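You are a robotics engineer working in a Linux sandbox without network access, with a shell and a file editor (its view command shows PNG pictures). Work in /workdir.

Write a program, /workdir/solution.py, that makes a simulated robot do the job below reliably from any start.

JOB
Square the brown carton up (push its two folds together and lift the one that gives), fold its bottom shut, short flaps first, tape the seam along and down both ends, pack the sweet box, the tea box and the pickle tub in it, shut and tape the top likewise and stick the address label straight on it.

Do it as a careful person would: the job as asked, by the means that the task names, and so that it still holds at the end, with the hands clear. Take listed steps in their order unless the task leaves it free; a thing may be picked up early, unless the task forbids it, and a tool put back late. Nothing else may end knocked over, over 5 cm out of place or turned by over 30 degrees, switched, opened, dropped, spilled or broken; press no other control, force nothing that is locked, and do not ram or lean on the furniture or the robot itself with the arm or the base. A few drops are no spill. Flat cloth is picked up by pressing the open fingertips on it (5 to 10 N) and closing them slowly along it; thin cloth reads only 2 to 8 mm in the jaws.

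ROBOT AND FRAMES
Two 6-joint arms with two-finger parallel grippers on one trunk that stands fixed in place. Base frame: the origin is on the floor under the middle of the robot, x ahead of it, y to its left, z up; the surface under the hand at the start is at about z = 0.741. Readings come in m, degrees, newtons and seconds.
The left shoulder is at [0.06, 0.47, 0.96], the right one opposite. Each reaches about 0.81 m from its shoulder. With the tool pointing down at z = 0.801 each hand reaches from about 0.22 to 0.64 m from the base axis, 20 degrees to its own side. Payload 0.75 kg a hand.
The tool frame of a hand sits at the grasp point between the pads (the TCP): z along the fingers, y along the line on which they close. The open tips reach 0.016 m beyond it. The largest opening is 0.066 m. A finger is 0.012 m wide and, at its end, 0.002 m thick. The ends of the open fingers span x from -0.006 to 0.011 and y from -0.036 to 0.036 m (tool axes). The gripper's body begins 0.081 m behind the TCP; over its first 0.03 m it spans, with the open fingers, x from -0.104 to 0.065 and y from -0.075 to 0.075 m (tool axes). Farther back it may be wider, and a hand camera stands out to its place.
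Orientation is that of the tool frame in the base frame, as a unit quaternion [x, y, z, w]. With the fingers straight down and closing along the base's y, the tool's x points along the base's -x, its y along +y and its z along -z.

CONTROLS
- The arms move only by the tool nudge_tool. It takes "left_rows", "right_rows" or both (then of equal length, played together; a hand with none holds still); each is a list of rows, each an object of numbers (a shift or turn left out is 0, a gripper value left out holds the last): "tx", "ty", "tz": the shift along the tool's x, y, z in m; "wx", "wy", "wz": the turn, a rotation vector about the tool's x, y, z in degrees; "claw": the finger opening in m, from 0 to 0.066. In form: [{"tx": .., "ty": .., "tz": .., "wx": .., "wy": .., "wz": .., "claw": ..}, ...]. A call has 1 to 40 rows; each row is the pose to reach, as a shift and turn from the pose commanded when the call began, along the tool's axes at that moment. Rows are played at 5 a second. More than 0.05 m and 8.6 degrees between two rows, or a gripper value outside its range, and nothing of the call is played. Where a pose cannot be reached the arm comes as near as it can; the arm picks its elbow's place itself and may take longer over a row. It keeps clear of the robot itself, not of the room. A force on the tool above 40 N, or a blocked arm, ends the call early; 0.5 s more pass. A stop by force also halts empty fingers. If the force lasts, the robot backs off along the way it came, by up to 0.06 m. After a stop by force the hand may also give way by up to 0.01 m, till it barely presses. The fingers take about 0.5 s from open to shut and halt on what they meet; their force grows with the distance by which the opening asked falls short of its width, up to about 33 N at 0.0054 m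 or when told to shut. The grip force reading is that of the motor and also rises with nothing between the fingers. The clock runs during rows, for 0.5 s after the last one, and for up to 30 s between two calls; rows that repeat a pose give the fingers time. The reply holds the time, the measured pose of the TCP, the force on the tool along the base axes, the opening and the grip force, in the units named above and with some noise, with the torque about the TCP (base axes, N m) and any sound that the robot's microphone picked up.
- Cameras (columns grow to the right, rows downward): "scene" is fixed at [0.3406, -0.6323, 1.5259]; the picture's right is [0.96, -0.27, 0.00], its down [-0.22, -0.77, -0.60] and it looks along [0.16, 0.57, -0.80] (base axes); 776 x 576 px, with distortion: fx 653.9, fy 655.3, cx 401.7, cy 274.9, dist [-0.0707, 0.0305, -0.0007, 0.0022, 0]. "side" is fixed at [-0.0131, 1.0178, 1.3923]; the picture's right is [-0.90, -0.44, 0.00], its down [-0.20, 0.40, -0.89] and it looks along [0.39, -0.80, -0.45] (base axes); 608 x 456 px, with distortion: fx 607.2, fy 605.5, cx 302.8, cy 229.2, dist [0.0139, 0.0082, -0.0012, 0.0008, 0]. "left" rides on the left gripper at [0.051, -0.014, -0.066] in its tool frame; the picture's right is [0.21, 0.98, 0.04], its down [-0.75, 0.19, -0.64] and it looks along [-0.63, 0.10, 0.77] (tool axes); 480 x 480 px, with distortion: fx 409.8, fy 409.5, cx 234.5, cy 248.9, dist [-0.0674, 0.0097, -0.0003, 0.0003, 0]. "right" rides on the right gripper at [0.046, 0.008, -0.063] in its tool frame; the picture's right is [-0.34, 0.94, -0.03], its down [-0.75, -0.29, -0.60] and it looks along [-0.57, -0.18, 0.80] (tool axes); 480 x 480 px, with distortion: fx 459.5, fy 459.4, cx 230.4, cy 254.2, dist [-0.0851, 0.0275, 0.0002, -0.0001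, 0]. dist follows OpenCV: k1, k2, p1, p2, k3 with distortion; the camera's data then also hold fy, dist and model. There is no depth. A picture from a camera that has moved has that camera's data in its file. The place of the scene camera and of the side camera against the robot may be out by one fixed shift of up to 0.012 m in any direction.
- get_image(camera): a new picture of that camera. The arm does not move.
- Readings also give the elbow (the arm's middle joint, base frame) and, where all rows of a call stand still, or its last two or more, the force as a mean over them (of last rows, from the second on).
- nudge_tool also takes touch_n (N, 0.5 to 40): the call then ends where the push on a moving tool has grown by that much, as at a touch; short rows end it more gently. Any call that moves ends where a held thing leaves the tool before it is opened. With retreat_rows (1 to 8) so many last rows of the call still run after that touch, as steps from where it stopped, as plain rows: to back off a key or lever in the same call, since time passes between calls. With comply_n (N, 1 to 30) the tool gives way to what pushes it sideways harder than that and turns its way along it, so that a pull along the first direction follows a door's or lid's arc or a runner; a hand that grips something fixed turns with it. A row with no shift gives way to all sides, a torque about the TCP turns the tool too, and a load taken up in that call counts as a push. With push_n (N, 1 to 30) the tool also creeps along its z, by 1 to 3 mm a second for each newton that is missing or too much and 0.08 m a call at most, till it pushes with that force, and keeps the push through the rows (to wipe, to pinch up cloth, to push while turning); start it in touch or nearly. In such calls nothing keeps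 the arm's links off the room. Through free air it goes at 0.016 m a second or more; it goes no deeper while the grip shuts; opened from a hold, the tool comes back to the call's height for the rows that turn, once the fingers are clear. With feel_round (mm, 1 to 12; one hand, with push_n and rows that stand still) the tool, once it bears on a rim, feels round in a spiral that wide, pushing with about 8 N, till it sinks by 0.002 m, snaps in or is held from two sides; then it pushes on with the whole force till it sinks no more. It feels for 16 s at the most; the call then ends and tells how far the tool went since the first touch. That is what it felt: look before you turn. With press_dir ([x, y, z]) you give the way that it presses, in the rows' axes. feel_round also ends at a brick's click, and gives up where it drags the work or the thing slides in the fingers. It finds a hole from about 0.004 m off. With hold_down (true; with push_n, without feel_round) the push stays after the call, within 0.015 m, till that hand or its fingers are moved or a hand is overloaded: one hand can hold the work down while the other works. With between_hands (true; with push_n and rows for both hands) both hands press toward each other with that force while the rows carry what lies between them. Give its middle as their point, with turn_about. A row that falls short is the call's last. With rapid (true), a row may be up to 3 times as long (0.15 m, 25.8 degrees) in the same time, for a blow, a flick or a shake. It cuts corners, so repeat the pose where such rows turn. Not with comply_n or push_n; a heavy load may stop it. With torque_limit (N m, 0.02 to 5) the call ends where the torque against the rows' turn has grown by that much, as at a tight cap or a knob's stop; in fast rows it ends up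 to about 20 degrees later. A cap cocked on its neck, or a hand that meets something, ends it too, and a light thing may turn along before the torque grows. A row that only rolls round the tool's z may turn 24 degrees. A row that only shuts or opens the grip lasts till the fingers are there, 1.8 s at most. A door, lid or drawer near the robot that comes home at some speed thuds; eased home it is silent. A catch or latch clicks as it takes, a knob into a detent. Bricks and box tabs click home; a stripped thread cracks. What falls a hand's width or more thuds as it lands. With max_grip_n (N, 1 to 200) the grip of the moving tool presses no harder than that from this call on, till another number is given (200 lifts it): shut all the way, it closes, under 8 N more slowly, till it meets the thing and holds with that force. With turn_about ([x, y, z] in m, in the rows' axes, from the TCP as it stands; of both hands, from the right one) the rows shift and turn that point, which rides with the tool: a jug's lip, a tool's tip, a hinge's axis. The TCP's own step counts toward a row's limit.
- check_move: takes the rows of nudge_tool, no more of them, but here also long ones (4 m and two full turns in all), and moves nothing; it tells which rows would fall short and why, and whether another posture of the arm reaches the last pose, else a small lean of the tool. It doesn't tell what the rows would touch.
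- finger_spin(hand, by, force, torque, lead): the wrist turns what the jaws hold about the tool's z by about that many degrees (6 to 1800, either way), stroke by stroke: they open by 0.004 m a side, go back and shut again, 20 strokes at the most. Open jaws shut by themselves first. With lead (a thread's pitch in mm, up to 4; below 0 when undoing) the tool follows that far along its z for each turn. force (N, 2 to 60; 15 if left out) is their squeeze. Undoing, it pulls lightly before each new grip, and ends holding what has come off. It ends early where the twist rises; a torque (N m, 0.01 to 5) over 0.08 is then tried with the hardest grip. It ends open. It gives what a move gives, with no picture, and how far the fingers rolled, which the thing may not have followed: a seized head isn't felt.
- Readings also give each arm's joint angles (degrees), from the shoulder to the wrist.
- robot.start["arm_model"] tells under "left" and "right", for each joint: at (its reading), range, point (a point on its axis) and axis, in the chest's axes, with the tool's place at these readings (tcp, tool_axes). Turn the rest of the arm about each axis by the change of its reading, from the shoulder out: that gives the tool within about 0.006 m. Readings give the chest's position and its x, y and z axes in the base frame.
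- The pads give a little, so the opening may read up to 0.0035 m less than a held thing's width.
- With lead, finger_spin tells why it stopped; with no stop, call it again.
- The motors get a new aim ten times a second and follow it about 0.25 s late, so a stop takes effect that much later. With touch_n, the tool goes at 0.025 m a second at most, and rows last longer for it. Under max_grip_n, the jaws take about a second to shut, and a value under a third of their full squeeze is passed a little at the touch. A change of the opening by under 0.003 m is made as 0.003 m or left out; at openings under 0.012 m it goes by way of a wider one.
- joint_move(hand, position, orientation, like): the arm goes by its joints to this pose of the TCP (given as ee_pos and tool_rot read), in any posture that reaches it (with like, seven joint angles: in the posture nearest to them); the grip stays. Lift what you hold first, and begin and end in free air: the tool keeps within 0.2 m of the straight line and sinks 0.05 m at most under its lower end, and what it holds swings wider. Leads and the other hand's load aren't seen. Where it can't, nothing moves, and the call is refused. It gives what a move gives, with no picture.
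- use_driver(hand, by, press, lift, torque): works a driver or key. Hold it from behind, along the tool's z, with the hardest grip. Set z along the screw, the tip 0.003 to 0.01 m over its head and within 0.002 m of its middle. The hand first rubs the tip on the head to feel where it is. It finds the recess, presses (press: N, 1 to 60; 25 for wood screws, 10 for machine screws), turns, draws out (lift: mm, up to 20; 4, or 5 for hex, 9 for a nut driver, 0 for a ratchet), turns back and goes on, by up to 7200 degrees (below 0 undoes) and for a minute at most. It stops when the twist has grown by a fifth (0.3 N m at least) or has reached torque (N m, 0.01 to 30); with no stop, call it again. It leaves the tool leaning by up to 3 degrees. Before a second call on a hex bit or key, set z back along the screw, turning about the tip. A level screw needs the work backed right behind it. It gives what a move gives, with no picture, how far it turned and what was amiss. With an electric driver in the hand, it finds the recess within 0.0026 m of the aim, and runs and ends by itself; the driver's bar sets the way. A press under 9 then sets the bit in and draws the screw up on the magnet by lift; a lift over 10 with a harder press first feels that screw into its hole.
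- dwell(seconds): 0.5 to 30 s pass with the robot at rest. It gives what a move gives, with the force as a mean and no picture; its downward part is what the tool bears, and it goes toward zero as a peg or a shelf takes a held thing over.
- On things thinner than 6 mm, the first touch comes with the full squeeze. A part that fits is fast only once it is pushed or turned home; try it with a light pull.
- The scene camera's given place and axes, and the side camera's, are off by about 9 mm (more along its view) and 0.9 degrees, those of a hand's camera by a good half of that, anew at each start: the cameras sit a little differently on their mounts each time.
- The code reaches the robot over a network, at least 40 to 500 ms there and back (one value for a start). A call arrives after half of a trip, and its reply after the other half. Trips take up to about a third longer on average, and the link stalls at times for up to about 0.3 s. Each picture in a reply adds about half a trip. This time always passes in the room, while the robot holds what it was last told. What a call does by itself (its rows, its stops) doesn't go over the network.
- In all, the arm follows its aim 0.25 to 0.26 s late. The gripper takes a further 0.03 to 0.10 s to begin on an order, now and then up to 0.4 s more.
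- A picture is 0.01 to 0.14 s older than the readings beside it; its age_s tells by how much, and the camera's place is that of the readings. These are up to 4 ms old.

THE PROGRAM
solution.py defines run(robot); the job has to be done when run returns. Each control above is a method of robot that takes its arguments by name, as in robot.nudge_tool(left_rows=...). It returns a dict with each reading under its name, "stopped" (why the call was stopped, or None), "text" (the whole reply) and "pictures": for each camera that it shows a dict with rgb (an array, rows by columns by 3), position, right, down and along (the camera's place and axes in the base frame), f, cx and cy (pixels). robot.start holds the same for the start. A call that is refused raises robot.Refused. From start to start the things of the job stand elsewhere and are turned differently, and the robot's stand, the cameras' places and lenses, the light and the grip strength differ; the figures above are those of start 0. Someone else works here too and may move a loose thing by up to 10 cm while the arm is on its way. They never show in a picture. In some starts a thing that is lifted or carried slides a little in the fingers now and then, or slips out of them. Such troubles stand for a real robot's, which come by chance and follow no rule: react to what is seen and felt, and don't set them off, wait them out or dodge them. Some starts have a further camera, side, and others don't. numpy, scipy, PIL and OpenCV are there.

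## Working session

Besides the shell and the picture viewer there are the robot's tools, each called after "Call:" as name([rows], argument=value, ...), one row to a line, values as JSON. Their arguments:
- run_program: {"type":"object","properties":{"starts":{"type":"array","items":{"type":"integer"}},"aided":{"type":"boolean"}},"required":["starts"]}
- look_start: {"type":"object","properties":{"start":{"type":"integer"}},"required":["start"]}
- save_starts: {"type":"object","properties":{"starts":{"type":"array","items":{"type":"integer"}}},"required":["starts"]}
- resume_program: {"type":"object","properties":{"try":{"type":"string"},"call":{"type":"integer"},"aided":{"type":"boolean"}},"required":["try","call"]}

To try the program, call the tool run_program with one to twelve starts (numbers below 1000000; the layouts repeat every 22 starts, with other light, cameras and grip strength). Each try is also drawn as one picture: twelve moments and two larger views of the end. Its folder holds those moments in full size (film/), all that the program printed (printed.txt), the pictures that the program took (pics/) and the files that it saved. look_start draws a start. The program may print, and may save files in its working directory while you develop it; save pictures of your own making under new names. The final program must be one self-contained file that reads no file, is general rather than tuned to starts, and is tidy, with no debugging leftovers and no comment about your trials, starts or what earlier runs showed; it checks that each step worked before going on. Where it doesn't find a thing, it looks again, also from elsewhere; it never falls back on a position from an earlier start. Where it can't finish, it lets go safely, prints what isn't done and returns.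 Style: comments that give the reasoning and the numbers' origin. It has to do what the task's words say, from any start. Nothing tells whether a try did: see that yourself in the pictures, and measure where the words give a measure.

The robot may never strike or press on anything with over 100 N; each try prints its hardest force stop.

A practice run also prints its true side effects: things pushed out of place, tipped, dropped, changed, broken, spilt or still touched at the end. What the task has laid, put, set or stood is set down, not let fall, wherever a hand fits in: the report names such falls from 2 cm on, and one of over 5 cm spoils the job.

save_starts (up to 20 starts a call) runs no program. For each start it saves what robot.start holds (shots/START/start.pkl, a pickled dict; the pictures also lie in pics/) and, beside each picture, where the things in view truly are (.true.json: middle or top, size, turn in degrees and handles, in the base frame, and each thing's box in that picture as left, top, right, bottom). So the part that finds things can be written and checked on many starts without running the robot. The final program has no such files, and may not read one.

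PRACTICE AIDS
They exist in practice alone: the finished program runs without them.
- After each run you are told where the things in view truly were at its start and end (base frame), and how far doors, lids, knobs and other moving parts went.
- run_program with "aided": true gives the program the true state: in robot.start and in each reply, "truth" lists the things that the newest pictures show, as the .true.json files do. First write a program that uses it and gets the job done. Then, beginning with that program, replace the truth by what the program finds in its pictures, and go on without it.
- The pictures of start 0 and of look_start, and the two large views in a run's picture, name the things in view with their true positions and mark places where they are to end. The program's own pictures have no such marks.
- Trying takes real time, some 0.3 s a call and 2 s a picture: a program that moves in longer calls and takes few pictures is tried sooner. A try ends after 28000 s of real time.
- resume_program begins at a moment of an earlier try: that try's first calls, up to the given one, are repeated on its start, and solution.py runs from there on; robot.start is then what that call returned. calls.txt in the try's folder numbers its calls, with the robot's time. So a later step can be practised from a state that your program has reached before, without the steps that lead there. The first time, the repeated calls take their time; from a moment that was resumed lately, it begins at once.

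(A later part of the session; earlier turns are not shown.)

```bash
cd /workdir && cat src/e_find.py exp/full.py
```

```text
# ======================================================================== finding the things

TABLE = .741                    # the table's height as the task gives it, until it has been measured
FLAT = Carton(Pose(UP * BOARD))
FLAT_TOP = FLAT.boxes(without=[FRONT, RIGHT, *itertools.product((FRONT, RIGHT), (BOTTOM, TOP))])

# How far the robot's readings are expected to be out, in the order of Arm.errors, and the scene camera's.
ARM_DOUBT = np.concatenate([np.radians([.6, .6, .6, 3, 3, 3]), [.003] * 3, np.radians([.5] * 3), [.005] * 3, np.radians([.4] * 3)])
SCENE_DOUBT = np.concatenate([[.01] * 3, np.radians([1] * 3)])
# Swerve, dip and roll of the views that calibrate an arm. They differ widely, so that each joint's error shows.
SURVEY = ((-25, 60, 40), (30, 42, 100), (0, 80, 160), (-45, 38, 200), (30, 50, 260), (-30, 60, 330))


def flat_top(x):
    """The upper layer of the flat carton; x is its place and turn, then its height and two tilts."""
    x = np.concatenate([x, [TABLE, 0, 0][len(x) - 3:]])
    pose = Pose((x[0], x[1], x[3]), rot(UP, x[2]) @ from_vec(np.radians([x[4], x[5], 0])))
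    return [b.moved(pose) for b in FLAT_TOP]


def flat_in_view(view, guess, counts):
    """Where the flat carton seems to lie to a camera that is not calibrated, and its edges there; or None."""
    spans = (.032, .032, 8)
    x = [*scan([view], flat_top, around(guess, spans, counts), spans), TABLE]
    x = search([view], flat_top, x, (.012, .012, 2, .024), 9)[0]
    x, share, edges = polish([view], flat_top, [*x, 0, 0], (.03, .03, 6, .03, 6, 6), reaches=(12, 8, 5, 3, 2))
    return (x[:3], edges[0]) if share > .45 else None


def calibrate(body, sightings, views):
    """Fit the errors of both arms and of the cameras, so that all views show the same flat carton.

    Gives the carton's place and the views that agree with it.
    """
    first = np.append(np.median([x for x, _ in sightings], axis=0), TABLE)
    doubt = np.concatenate([ARM_DOUBT, ARM_DOUBT, SCENE_DOUBT, [.1, .1, 20, .01]])
    edges = [e for _, e in sightings]

    def shape(z):
        body.left.errors, body.right.errors, body.scene_errors, change = np.split(z * doubt, [18, 36, 42])
        for view in views:
            view.place()
        return flat_top(first + change)

    def misses(z):
        plates = shape(z)
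        return np.concatenate([e.misses(plates) for e in edges] + [1.5 * z])

    z = np.zeros(len(doubt))
    for scale, reach in ((20, 0), (3, 0), (1, 6), (1, 3), (.7, 2)):
        z = least_squares(misses, z, loss='soft_l1', f_scale=scale, max_nfev=6).x
        if reach:
            plates = shape(z)
            edges = [Edges(view, plates, reach).match() for view in views]
    return first + (z * doubt)[42:], [e.view for e in edges if e.share(plates) > .45]


class Bench:
    """What is known of the table and of the things on it."""

    def __init__(self, body):
        self.body, self.sight, self.height = body, Sight(body), TABLE
        # The usual sizes; the true ones are measured.
        self.goods = [Packet('sweet box', 'pink', (.1, .055, .036)), Packet('tea box', 'green', (.081, .05, .04)),
                      Tub('pickle tub', 'yellow', (.056, .056, .043))]
        self.label = Label('address label', 'white', (.114, .076, .075))
        self.gun = Gun('tape gun', 'red', (.07, .06, .055))

    def enter(self, thing, pose):
        thing.pose = pose
        self.body.things[thing.name] = thing.boxes()

    def enter_carton(self, carton):
        self.carton = carton
        self.body.things['carton'] = carton.boxes()
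        return carton

    def patches(self, thing, views):
        """(view, outline, middle, area) of the patches that may belong to the thing."""
        top = self.height + thing.size[2]
        taken = self.body.solids(without=[name for name in self.body.things if name == thing.name or name not in ('leaflet', 'counter', 'tape gun')])
        return [(view, *patch) for view in views for patch in self.sight.patches(view, thing.colour, top)
                if .15 < patch[2] / thing.area < 4.5 and taken.distance(np.array([[*patch[1], top]]))[0] > .005]

    def fit(self, thing, patches, guess, doubt):
        """The pose near the guess (x, y, yaw) that explains the patches there, the usual miss, and how much was seen."""
        def corners(x):
            return placed((x[0], x[1], self.height), x[2]) @ thing.corners(x[3:])

        radius = np.linalg.norm(thing.corners(thing.size)[:, :2], axis=1).max() + .01
        near = [patch for patch in patches if norm(patch[2] - guess[:2]) < radius]
        sightings = [(view, np.concatenate([patch[1] for patch in group])) for view, group in itertools.groupby(near, lambda patch: patch[0])]
        if not sightings:
            return None, 1., 0.
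        blinds = [b for name, boxes in self.body.things.items() if name not in (thing.name, 'table', 'counter') for b in boxes]
        x, miss, seen = fit_outline(sightings, corners, [*guess, *thing.size], [*doubt, *[thing.size_doubt] * 3], blinds)
        return placed((x[0], x[1], self.height), x[2]), miss, seen

    def spot(self, thing, views):
        """Find the thing anywhere in the views and note its place; False if they do not show it well."""
        patches = self.patches(thing, views)

        def support(middle):
            return sum(max([min(area / thing.area, 1) for v, _, m, area in patches if v is view and norm(m - middle) < .04] + [0])
                       for view in views)

        fits, tried = [], []
        for middle in sorted((patch[2] for patch in patches), key=support, reverse=True):
            if len(tried) < 4 and all(norm(middle - m) > .04 for m in tried):
                tried.append(middle)
                fits += [self.fit(thing, patches, [*middle, yaw], (.1, .1, 200)) for yaw in np.arange(-60, min(thing.period - 60, 90), 60)]
        fits = [(seen * (.004 - miss), pose) for pose, miss, seen in fits if miss < thing.roughness and seen > .7]
        if fits:
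            pose = max(fits, key=lambda fit: fit[0])[1]
            self.enter(thing, placed(pose.p, wrap(azimuth(pose.R[:, 0]), thing.period)))
        return bool(fits)

    def confirm(self, thing, view):
        """Whether a close view shows the thing about where it is thought to be. Its place is refined by that."""
        pose, miss, seen = self.fit(thing, self.patches(thing, [view]), [*thing.pose.p[:2], azimuth(thing.pose.R[:, 0])], (.01, .01, 5))
        if miss < thing.roughness and seen > .3:
            self.enter(thing, pose)
        return thing.pose is pose

    def seek(self, thing, arm, views=()):
        """Look for the thing where it was last, then from higher up and all over the table."""
        if views and self.spot(thing, views):
            return
        views = []
        looks = [(arm, thing.pose.p + UP * thing.size[2], *way) for way in ((.3, 0, 65), (.42, 25, 55))] if thing.pose else []
        for hand in (arm, self.body.other(arm)):
            looks += [(hand, np.array([x, y * SIDE[hand.hand], self.height]), .45, swerve, 60)
                      for x, y, swerve in ((.42, .2, -20), (.55, .1, 20), (.35, .05, 0), (.5, .4, 0), (.4, .6, 0))]
        for look in looks:
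            with suppress(NoRoom):
                views = [self.sight.look(*look), *views[:1]]
                if self.spot(thing, views + [self.sight.picture()]):
                    return
        raise Failed(f'the {thing.name} is nowhere to be seen')

    def track(self, views, shift=.015, corners=None, flaps=None):
        """Fit the carton's place to the views; also its corner and some flaps, each within the given (least, most) angles."""
        last, flaps = self.carton, flaps or {}
        unsure = [4 + list(last.flaps).index(key) for key in flaps]
        sure = [k for k in range(12) if k not in unsure]

        def carton_at(x):
            carton = last.at(last.pose, x[3])
            carton.pose = carton.pose.shifted(level(last.middle - carton.middle)).turned(UP, x[2], last.middle).shifted([x[0], x[1], x[4]])
            carton.flaps.update(zip(flaps, x[5:]))
            return carton

        def shape(x):
            return carton_at(x).boxes()

        def best(seeds, spans, count, only):
            return max((search(views, shape, x, spans, count, only=only) for x in seeds), key=lambda found: found[1])[0]

        low, high = corners or (last.corner, last.corner)
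        x = np.array([0, 0, 0, (low + high) / 2, 0, *(np.mean(angles) for angles in flaps.values())])
        spans = np.array([.016, .016, 7, min(8, (high - low) / 2), 0] + [0] * len(flaps))
        n = int(np.ceil(shift / .016))
        x = best(around(x, spans, [n, n, min(n, 3), int((high - low) / 16.1) + 1] + [1] * (len(x) - 4)), spans, 7, sure)
        x = best([x], .35 * spans, 7, sure)
        for k, (low, high) in enumerate(flaps.values()):
            swing = 10. * np.eye(len(x))[5 + k]
            x = best([x + swing * step for step in np.linspace(low - high, high - low, int((high - low) / 16) + 2) / 20], swing, 11, [unsure[k]])
        x, share, _ = polish(views, shape, x, [*spans[:4], .002] + [10] * len(flaps), reaches=(5, 3, 2))
        x[5:] = [np.clip(angle, *bounds) for angle, bounds in zip(x[5:], flaps.values())]
        self.share = share
        return self.enter_carton(carton_at(x)) if share > .33 else None

    def watch(self, arms, shift=.015, corners=None, flaps=None):
        """Find the carton with the scene camera and those of the given arms; failing that, from other sides and farther round."""
        for distance, swerve, dip in ((.36, 0, 55), (.42, 30, 50), (.5, -20, 60)):
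            views = []
            for arm in arms:
                with suppress(NoRoom):
                    views.append(self.sight.look(arm, self.carton.middle + .02 * UP, distance, swerve, dip))
            if self.track(views + [self.sight.picture()], shift, corners, flaps):
                return self.carton
            shift = min(4 * shift, .11)
        raise Failed('the carton is not to be seen as it should be')

    def find_flat(self):
        """A first, rough sight of the flat carton."""
        middle = np.array([.43, -.16, TABLE])
        for arm, distance in ((None, 0), (self.body.right, .55), (self.body.left, .55), (self.body.right, .45)):
            with suppress(NoRoom):
                view = self.sight.look(arm, middle - .06 * EY, distance, 0, 70) if arm else self.sight.picture()
                if sighting := flat_in_view(view, [*middle[:2], -90], (6, 7, 5)):
                    return sighting[0]
        raise Failed('the carton is nowhere to be seen')

    def survey(self):
        """Look at the flat carton from many sides, calibrate the robot on it, and find everything else."""
        body, sight = self.body, self.sight
        # Until the things are known, the hands keep above the low ones and before the leaflet.
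        body.things = {'table': [Box(Pose(), (.15, 1.2), (-1, 1), (.6, .84))], 'leaflet': [Box(Pose(), (.5, 1.2), (-1, .1), (.6, 1.02))]}
        for attempt in range(3):
            guess, views, overviews = self.find_flat(), [], []
            middle = placed((*guess[:2], TABLE), guess[2]) @ [WIDTH / 2, 0, 0]
            body.things['leaflet'] = [Box(Pose(), (middle[0] + .17, 1.2), (-1, .1), (.6, 1.02))]
            for arm, targets in ((body.left, [(.42, .3, TABLE)]), (body.right, [middle - .33 * EY])):
                with suppress(NoRoom):
                    overviews += [sight.look(arm, np.array(target), .5, 0, 75) for target in targets]
            overviews.append(sight.picture())
            for arm in (body.right, body.left):
                for swerve, dip, roll in SURVEY[::1 if arm.q[5] > 0 else -1]:
                    with suppress(NoRoom):
                        views.append(sight.look(arm, middle, .38 + .03 * attempt, swerve, dip, roll))
                with suppress(NoRoom):
                    overviews.append(sight.look(arm, middle + [.03, .3 * SIDE[arm.hand], 0], .48, 0, 62))
            views += [view for view in overviews if not view.arm] + [sight.picture()]
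            sightings = [s for view in views if (s := flat_in_view(view, guess, (3, 3, 2)))]
            if len(sightings) > 6:
                x, good = calibrate(body, sightings, views)
                if all(sum(view.arm is arm for view in good) >= 3 for arm in body.arms) and len(good) > .7 * len(sightings):
                    break
        else:
            raise Failed('the pictures of the flat carton do not agree')
        for arm in body.arms:
            arm.take_stock()
        views = list(dict.fromkeys(good + overviews))
        for view in views:
            view.place()
        self.height = x[3]
        self.enter_carton(Carton(placed((x[0], x[1], x[3] + BOARD), x[2])))
        self.find_furniture(views, x)
        sight.learn_colours(views, np.concatenate([b.pose @ (block((-.6, 0, .6), (-.6, 0, .6), (1,)) * b.half) for b in flat_top(x)]),
                            self.table @ block(np.arange(.02, .45, .013), np.arange(-.5, -.02, .03), (0,)))
        self.seek(self.gun, body.right, views)
        for thing in (self.label, *self.goods):
            self.seek(thing, body.left, views)

    def find_furniture(self, views, flat):
        """The table's near and left edges, and the leaflet that stands behind the carton."""
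        def find(shape, guess, counts, looks):
            spans = (.03, .03, 5, 0)
            x = scan(views, shape, around([*guess, self.height], spans, (*counts, 1)), spans, looks)
            return polish(views, shape, x, spans, looks)[0]

        x = find(table_top, (.26, .37, 0), (5, 7, 3), warm)
        self.table = placed((x[0], x[1], self.height), x[2])
        self.body.things['table'] = [Box(Pose(), (.1, 1.3), (-1.2, 1), (.6, self.height))]
        # Things lie on the counter to the left, too.
        self.body.things['counter'] = [Box(self.table, (0, .7), (-.01, .5), (0, .055))]
        x = find(leaflet_sheet, (flat[0] + .25, flat[1] - .09, 0), (5, 8, 5), pale)
        foot = placed((x[0], x[1], self.height), x[2])
        self.body.things['leaflet'] = [Box(foot @ Pose(R=rot(EY, -62)), (0, .3), (-.212, .212), (-.16, .002))]

MAKE=Job
STOP=None; PRE=''
def truth_carton(T):
    T={n[13:]:t for n,t in T.items() if n.startswith('brown carton')}; N=('front','right','back','left')
    w=next((90+f*(T[f'{n} wall']['now']-90) for n,f in(('left',1),('right',1),('back',-1)) if f'{n} wall' in T),None)
    if w is None: return None
    c=Carton(Pose(),w); A=[];B=[]
    for k,n in enumerate(N):
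        t=T.get(n+' wall' if k else '')
        if t: A.append(c.wall(k).p); B.append(t['centre'])
        for e,en in((-1,'bottom'),(1,'top')):
            t=T.get(f'{n} {en} flap'); c.flaps[k,e]=t['now'] if t else np.nan
            if t: A.append(c.flap_box(k,e).pose.p); B.append(t['centre'])
    A,B=np.array(A),np.array(B); R=Rotation.align_vectors(B-B.mean(0),A-A.mean(0))[0].as_matrix()
    c.pose=Pose(B.mean(0)-R@A.mean(0),R); return c
def merged(views):
    T={}
    for v in views: T.update(v.truth)
    return T
_picture=Sight.picture
def picture(self,arm=None):
    v=_picture(self,arm); v.n=SPY.n; v.truth=dict(SPY.now); return v
Sight.picture=picture
def gauge(): return getattr(JOB,'G',Pose())
_track=Bench.track
def track(self,views,shift=.015,corners=None,flaps=None):
    last=self.carton; t0=time.time(); c=_track(self,views,shift,corners,flaps); t=truth_carton(merged(views))
    os.makedirs('tr',exist_ok=True); pickle.dump(([v.n for v in views],[(v.rgb,v.told,v.q,v.arm and v.arm.hand,v.focal,v.centre,v.dist,v.pose,v.robot) for v in views],last,(shift,corners,flaps),t,gauge(),c),open(f'tr/{SPY.n}.pkl','wb'))
    s=f'track #{SPY.n} v{len(views)} {time.time()-t0:.0f}s share {self.share:.2f}'
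    if c: s+=f' moved {I((c.middle-last.middle)*1e3)} {wrap(azimuth(c.pose.R[:,0])-azimuth(last.pose.R[:,0]),180):.0f} corner {c.corner:.0f} flaps {I([c.flaps[k] for k in flaps or {}])}'
    if t:
        e=c or last; e=e.at(gauge()@e.pose); up=abs(e.pose.R[2,1])>.5
        s+=f' | ERR {I((e.middle-t.middle)*1e3)} {wrap(azimuth(e.pose.R[:,0])-azimuth(t.pose.R[:,0]),180):.1f} true corner {t.corner:.0f} tilt {np.degrees(np.arccos(min(1,abs(t.pose.R[2,1 if up else 2])))):.0f} flaps '+str([round(t.flaps[t.facing(-e.wall(k[0]).R[:,2])],0) for k in flaps or {}]).replace('.0','').replace(' ','')
    say(s); return c
Bench.track=track
def report(tag,thing,views,ok):
    t=merged(views).get({'tape gun':'red tape gun'}.get(thing.name,thing.name)); s=f'{tag} #{SPY.n} {thing.name} {ok}'
    if t and ok and hasattr(JOB,'G'):
        p=gauge()@thing.pose; s+=f' ERR {I((p.p-t["centre"])[:2]*1e3)} {wrap(azimuth(p.R[:,0])-t["yaw"]-90*(thing.name=="address label"),thing.period):.0f}'
        if norm((p.p-t["centre"])[:2])<.004 and (thing.period<90 or abs(wrap(azimuth(p.R[:,0])-t["yaw"]-90*(thing.name=="address label"),thing.period))<3): return ok
    if hasattr(JOB,'G') or not ok: say(s)
    return ok
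_spot=Bench.spot; Bench.spot=lambda s,thing,views:report('spot',thing,views,_spot(s,thing,views))
_confirm=Bench.confirm; Bench.confirm=lambda s,thing,view:report('confirm',thing,[view],_confirm(s,thing,view))
def main(job):
    steps=job.steps(); exec(PRE,globals(),dict(job=job,body=job.body,bench=job.bench,left=job.left,right=job.right))
    for k in range(getattr(job,'k',0),STOP or len(steps)):
        job.k=k; checkpoint(job,f's{k}'); say('--',steps[k][0]); steps[k][1]()
        if k==0:
            t=truth_carton(SPY.T)
            if t: job.G=t.pose@job.bench.carton.pose.inv(); say('gauge',I((job.G@job.bench.carton.middle-job.bench.carton.middle)*1e3),round(azimuth(job.G.R[:,0]),1))
            class V: truth=SPY.T
            for g in(*job.bench.goods,job.bench.gun,job.bench.label): report('survey',g,[V],True)
        if k==1: job.plan.swept=[]; say(' '.join(f'{n} {I([*s.p[:2]*1e3,azimuth(s.R[:,0])])}' for n,s in vars(job.plan).items() if isinstance(s,Pose)))
```

```bash
cd /workdir && cat an/roller.py && ls runs | tail -15 && grep -n "rip\|snap" runs/058*/log.txt | head -30; cat src/dbg.py | head -130
```

```text
"""roller in lid axes: ./py an/roller.py RUN a b"""
from dev import *
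run,a,b=sys.argv[1],int(sys.argv[2]),int(sys.argv[3]); L={e['n']:e for e in runlog(run)}
for n in range(a,b+1):
    if L[n]['kind']=='get_image' or 'right_rows' not in L[n]['kw']: continue
    _,_,job=ck(run,n); lid=job.bench.carton.lid; R=job.right; g=R.pose@GUN_HOLD.inv(); ga=R.aim@GUN_HOLD.inv(); T={t['name']:t for t in L[n]['reply'].get('truth') or []}
    sl=lambda g:round(np.degrees(np.arctan2(*((lid.R.T@g.R[:,0])[[2,0]]*[-1,1]))))
    t=T.get('red tape gun'); c=T.get('brown carton')
    print(n,'roller',I(lid.inv()@g@ROLLER*1e3),sl(g),'aim',I(lid.inv()@ga@ROLLER*1e3),sl(ga),'F',I(lid.R.T@R.force),'true-pred',t and I(lid.R.T@(job.G.inv()@np.array(t['centre'])-g@[0,0,.029])*1e3),c and I(np.array(c['centre'])*1e3),L[n]['reply'].get('heard') or '')
055_start0
056_start0
057_start0
058_start0
059_start26
059_start27
059_start28
059_start31
059_start33
059_start34
059_start36
059_start39
059_start41
059_start42
059_start43
6:TEXT 195 ['heard: rip, rip']
7:TEXT 196 ['heard: rip']
8:TEXT 197 ['heard: rip, rip, rip']
9:TEXT 202 ['heard: rip, rip, rip, rip']
10:TEXT 205 ['heard: rip']
11:TEXT 206 ['heard: snap']
39:TEXT 369 ['heard: rip']
40:TEXT 370 ['heard: snap, rip, rip']
41:TEXT 372 ['heard: rip, rip']
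42:TEXT 377 ['heard: rip, rip, rip, rip, rip, rip']
43:TEXT 380 ['heard: rip, snap, rip']
44:TEXT 381 ['heard: snap']


# ---- development only
import pickle, os, time, copy
LOG=open('log.txt','w')
def say(*a): print(*a,file=LOG); LOG.flush()
def I(v): return str(np.round(v).astype(int).tolist()).replace(' ','')
CAL0={'left':[-0.09,0.02,0.19,0.56,0.13,-2.86,-8.57,0.21,6.25,-0.09,0.04,0.03,2.84,0.75,2.34,-0.08,0.21,0.06],
'right':[0.28,-0.13,0.06,-2.52,-0.42,4.32,5.52,-3.94,-2.94,0.1,-0.03,0.05,-1.08,3.73,2.43,0.1,0.57,0.19]}
def cal0(h):
    z=np.array(CAL0[h]); return np.r_[np.radians(z[:6]),z[12:15]/1e3-[0,0,.001],np.radians(z[15:18]),z[6:9]/1e3,np.radians(z[9:12])]
class Spy:
    def __init__(s,robot,n=0,truth=None):
        s.r=robot; s.start=robot.start; s.Refused=robot.Refused; s.n=n; s.log=[]; s.T=dict(truth or {}); s.now={}; s.body=None; s.eat(robot.start,'start',{})
    def eat(s,r,kind,kw):
        s.now={t['name']:t for t in r.get('truth') or []}; s.T.update(s.now)
        if kind=='get_image':
            os.makedirs('p',exist_ok=True)
            for c,p in r['pictures'].items():
                if 'mock' not in os.getcwd(): cv2.imwrite(f'p/{s.n:03d}_{c}.png',p['rgb'][...,::-1])
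        elif kind!='start':
            extra=[l for l in r['text'].split('\n') if not l.startswith(('time:','left_','right_','chest')) and not any(k in l for k in('allow a turn','stops so far'))]
            if extra: say('TEXT',s.n,extra)
        s.log.append(dict(n=s.n,kind=kind,kw=kw,reply=r,errors=[a.errors.copy() for a in s.body.arms] if s.body else None))
    def __getattr__(s,name):
        if name.startswith('__'): raise AttributeError(name)
        def call(**kw):
            try: r=getattr(s.r,name)(**kw)
            except s.Refused as e:
                say('REFUSED',name,str(e)[:200]); raise
            s.n+=1; s.eat(r,name,kw); return r
        return call
    def carton(s,tag=''):
        c=s.T['brown carton']; g=lambda n:(lambda v:'?' if v is None else round(v))(s.now.get('brown carton '+n,{}).get('now'))
        say(f"{tag} #{s.n} C{I(np.array(c['centre'])*1e3)} yaw {c.get('yaw')} tilt {c.get('tilt')} wall {s.wall()} botLRFB {[g(n+' bottom flap') for n in('left','right','front','back')]} top {[g(n+' top flap') for n in('left','right','front','back')]}".replace("'","").replace(', ',','))
    def wall(s):
        for n,f in(('left',1),('right',1),('back',-1)):
            if f'brown carton {n} wall' in s.now: return round(90+f*(s.now[f'brown carton {n} wall']['now']-90),1)
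def show(tag,*arms):
    for a in arms: say(f"{tag} #{SPY.n} {a.hand[0]} e={I((a.pose.p-a.aim.p)*1e3)} er={I(np.degrees(to_vec(a.pose.R@a.aim.R.T)))} F={I(a.force)} w={a.width}")
def checkpoint(job,name):
    b=getattr(job,'body',job); r=b.robot; b.robot=None
    pickle.dump((SPY.n,SPY.T,job),open(f'ck_{name}.pkl','wb')); b.robot=r; say(f'== CK {name} #{SPY.n} t={b.reply["time"]}')
def begin(robot,make):
    global SPY
    import sys,types
    m=sys.modules.get(Pose.__module__) or sys.modules.setdefault(Pose.__module__,types.ModuleType(Pose.__module__))
    for k,v in list(globals().items()):
        if isinstance(v,type) and v.__module__==Pose.__module__: setattr(m,k,v)
    if robot.start.get('time')==0:
        SPY=Spy(robot); job=make(SPY)
    else:
        n,T,job=unp('/workdir/resume.pkl'); SPY=Spy(robot,n,T); getattr(job,'body',job).robot=SPY
    SPY.body=getattr(job,'body',job)
    return job
def tbox(t,grow=0):
    h=np.array(t['size'])/2+grow; return [Box(placed(t['centre'],t['yaw']),*zip(-h,h))]
def world0(b):
    for a in b.arms: a.errors=cal0(a.hand); a.take_stock()
    b.things={n:tbox(SPY.T[n]) for n in('sweet box','tea box','pickle tub')}
    b.things['table']=[Box(Pose(),(.15,1.2),(-1,1),(.6,.741))]
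    b.things['feeder']=[Box(placed((.62,.147,.741),-93),(-.06,.06),(-.075,.07),(0,.076))]
    b.things['leaflet']=[Box(placed((.83,-.214,.741),-93),(-.21,.21),(-.1,.1),(0,.265))]
    b.things['gun']=[x.moved(placed((.468,-.494,.770),21)) for x in GUN_BOXES]
GUN_BOXES=[Box(Pose(),(-.153,-.02),(-.027,-.007),(-.017,.017)),*[Box(placed((.036,.01,0),y),(-.053,.053),(-.021,.021),(-.029,.026)) for y in(0,45,90,135)],Box(Pose(),(.09,.153),(-.062,.02),(-.029,.029))]
def run(robot):
    global JOB
    t0=time.time(); JOB=job=begin(robot,MAKE)
    try: main(job)
    except Exception:
        import traceback,sys; e=sys.exc_info(); tb=traceback.extract_tb(e[2]); say('EXC',SPY.n,repr(e[1]),'>'.join(x.name for x in tb[2:]),'|',[x.line[:150] for x in tb if x.name in Job.__dict__][-1:],'' if isinstance(e[1],Failed) else tb[-1].line)
    finally:
        pickle.dump(SPY.log,open('log.pkl','wb')); say('real',round(time.time()-t0))
MAKE=Body
def true_carton(b,look=True):
    if look: b.robot.get_image(camera='scene')
    T={n[13:]:t for n,t in SPY.now.items() if n.startswith('brown carton')}; N=('front','right','back','left')
    c=Carton(Pose(),SPY.wall()); A=[];B=[]
    for k,n in enumerate(N):
        t=T.get(n+' wall' if k else '')
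        if t: A.append(c.wall(k).p); B.append(t['centre'])
        for e,en in((-1,'bottom'),(1,'top')):
            t=T.get(f'{n} {en} flap'); c.flaps[k,e]=SPY.T.get(f'brown carton {n} {en} flap',{'now':0})['now']
            if t: A.append(c.flap_box(k,e).pose.p); B.append(t['centre'])
    A,B=np.array(A),np.array(B); R=Rotation.align_vectors(B-B.mean(0),A-A.mean(0))[0].as_matrix()
    c.pose=Pose(B.mean(0)-R@A.mean(0),R); err=abs(c.pose@A-B).max()
    if err>.002: say('model err',err)
    b.things['carton']=c.boxes(); b.c=c
    return c
class Unp(pickle.Unpickler):
    def find_class(s,m,n): return globals()[n] if m in('<run_path>','__main__','builtins') and n in globals() else super().find_class(m,n)
def unp(f): return Unp(open(f,'rb')).load()
_begin=Body.begin
def begin_why(self,m,*a,**k):
    try: return _begin(self,m,*a,**k)
    except NoRoom as e:
        import sys
        if not QUIET and sys._getframe(1).f_code.co_name!='look': say('WHY',e); why(self,m,k.get('alone'))
        raise
QUIET=False
def why(b,m,alone=False,ignored=()):
    out=[]; arm=getattr(b,m.hand); load=skin_of(m.load); far=Solids([Box(Pose(),(9,10),(9,10),(9,10))])
    S={n:Solids(v) for n,v in {**b.things,'trunk':TRUNK,**({} if alone else {'other':b.other(arm).boxes()})}.items() if n not in (*m.ignores,*ignored)}
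    for j,o in enumerate(m.options):
        poses=between(o[1],.04,12.)
        for f in(0,1):
            path=arm.follow(poses,f)
            if path is None:
                n=next(n for n in range(len(poses)) if arm.follow(poses[max(n-1,0):n+1],f) is None); q=arm.solve(poses[n],f)
                out.append((-1+n/len(poses)*.5,f'opt{j} f{f} reach {n}/{len(poses)} p={I(poses[n].p*1e3)} q={None if q is None else I(np.degrees(q))}'))
            else:
                g,n,name=min((arm.clearance(q,m.opening,s,far if name in m.touches else s,load),n,name) for n,q in enumerate(path) for name,s in S.items())
                out.append((g,f'opt{j} f{f} gap {g:.3f} to {name} at {n}/{len(poses)} p={I(poses[n].p*1e3)}'))
    for _,t in sorted(out)[::-1][:1]: say('WHY',arm.hand,t)
Body.begin=begin_why
def row(tag,*arms):
    c=SPY.T['brown carton']; g=lambda n:(lambda v:'?' if v is None else round(v))(SPY.now.get('brown carton '+n,{}).get('now'))
    say(f"{tag} #{SPY.n} "+' '.join(f"{a.hand[0]} e{I((a.pose.p-a.aim.p)*1e3)} F{I(a.force)}" for a in arms)+f" C{I(np.array(c['centre'])*1e3)} y{c.get('yaw'):.0f} t{c.get('tilt')} w{SPY.wall()} {[g(n+f' {ROWEND} flap') for n in('left','right','front','back')]}".replace("'","").replace(', ',','))
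ROWEND='bottom'
_note=Body.note
JOB=None
def note_ck(self,reply):
    ok=_note(self,reply)
    if JOB is not None and 'mock' not in os.getcwd():
        os.makedirs('ck',exist_ok=True); r=self.robot; self.robot=None; pickle.dump((SPY.n,SPY.T,JOB),open(f'ck/{SPY.n}.pkl','wb')); self.robot=r
    return ok
Body.note=note_ck
```

```bash
cd /workdir && ./py an/roller.py 058 192 208; echo; ./py an/roller.py 058 366 383
```

```text
193 roller [138,1,-48] 100 aim [141,0,-48] 100 F [-4,-3,-5] true-pred [-1,-2,0] [408,-163,868] 
194 roller [106,4,-53] 101 aim [76,18,-47] 103 F [3,-4,-8] true-pred [2,-2,1] [408,-163,868] 
195 roller [106,9,0] 101 aim [75,22,7] 103 F [2,-4,-8] true-pred [2,-2,0] [407,-163,868] rip, rip
196 roller [113,7,22] 90 aim [109,7,29] 90 F [9,10,0] true-pred [-2,-2,-2] [407,-164,868] rip
197 roller [32,8,21] 85 aim [20,-2,-5] 87 F [5,4,10] true-pred [-2,-2,-2] [407,-164,868] rip, rip, rip
198 roller [37,7,19] 85 aim [39,-9,-10] 86 F [1,3,11] true-pred [-2,-2,-2] [407,-164,868] 
202 roller [-101,2,9] 46 aim [-115,-4,-5] 48 F [1,0,5] true-pred [-2,-3,3] [405,-167,868] rip, rip, rip, rip
203 roller [-125,-4,-2] 40 aim [-127,-3,0] 40 F [4,-6,-4] true-pred [-2,-3,-1] [405,-167,868] 
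204 roller [-133,2,3] 26 aim [-135,0,3] 26 F [3,-2,-2] true-pred [-3,-2,-1] [405,-167,868] 
205 roller [-112,-1,-50] 25 aim [-88,-8,-45] 24 F [-7,-1,-1] true-pred [-2,-1,-3] [405,-167,868] rip
206 roller [-104,0,-46] 45 aim [-83,-6,-42] 44 F [-8,7,-6] true-pred [-2,-1,-5] [405,-167,868] snap
207 roller [-165,-2,-26] 49 aim [-166,0,-20] 50 F [-1,1,-7] true-pred [-2,-2,-5] [405,-167,868] 

368 roller [150,-6,-47] 108 aim [141,0,-48] 108 F [-4,-2,-3] true-pred [-1,-2,0] [398,-110,794] 
369 roller [114,1,-50] 109 aim [73,17,-47] 111 F [8,1,-5] true-pred [0,-2,-1] [398,-110,794] rip
370 roller [107,5,-2] 109 aim [72,22,7] 111 F [3,-2,-8] true-pred [2,-2,-1] [398,-110,794] snap, rip, rip
371 roller [116,2,22] 91 aim [110,8,30] 90 F [8,8,-3] true-pred [-2,0,-1] [398,-110,794] 
372 roller [40,2,17] 86 aim [18,-4,-7] 87 F [5,3,8] true-pred [-2,-1,-2] [398,-110,794] rip, rip
373 roller [44,1,16] 85 aim [37,-11,-11] 86 F [-1,0,8] true-pred [-2,0,-2] [398,-110,794] 
377 roller [-97,-5,7] 46 aim [-116,-5,-5] 48 F [3,-4,3] true-pred [-2,-1,2] [398,-110,794] rip, rip, rip, rip, rip, rip
378 roller [-121,-6,1] 40 aim [-127,-4,0] 40 F [2,-3,-2] true-pred [-2,0,-1] [398,-110,794] 
379 roller [-133,-2,-1] 33 aim [-137,0,3] 33 F [-1,1,-2] true-pred [-2,-1,-1] [398,-110,794] 
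380 roller [-106,-6,-50] 32 aim [-83,-8,-45] 31 F [-8,-1,0] true-pred [-2,-1,-6] [398,-110,794] rip, snap, rip
381 roller [-105,-4,-48] 45 aim [-80,-7,-44] 44 F [-10,6,-4] true-pred [-2,-1,-5] [399,-110,794] snap
382 roller [-157,-6,-28] 50 aim [-166,0,-20] 50 F [0,1,-8] true-pred [-2,-1,-6] [399,-110,794] 
```

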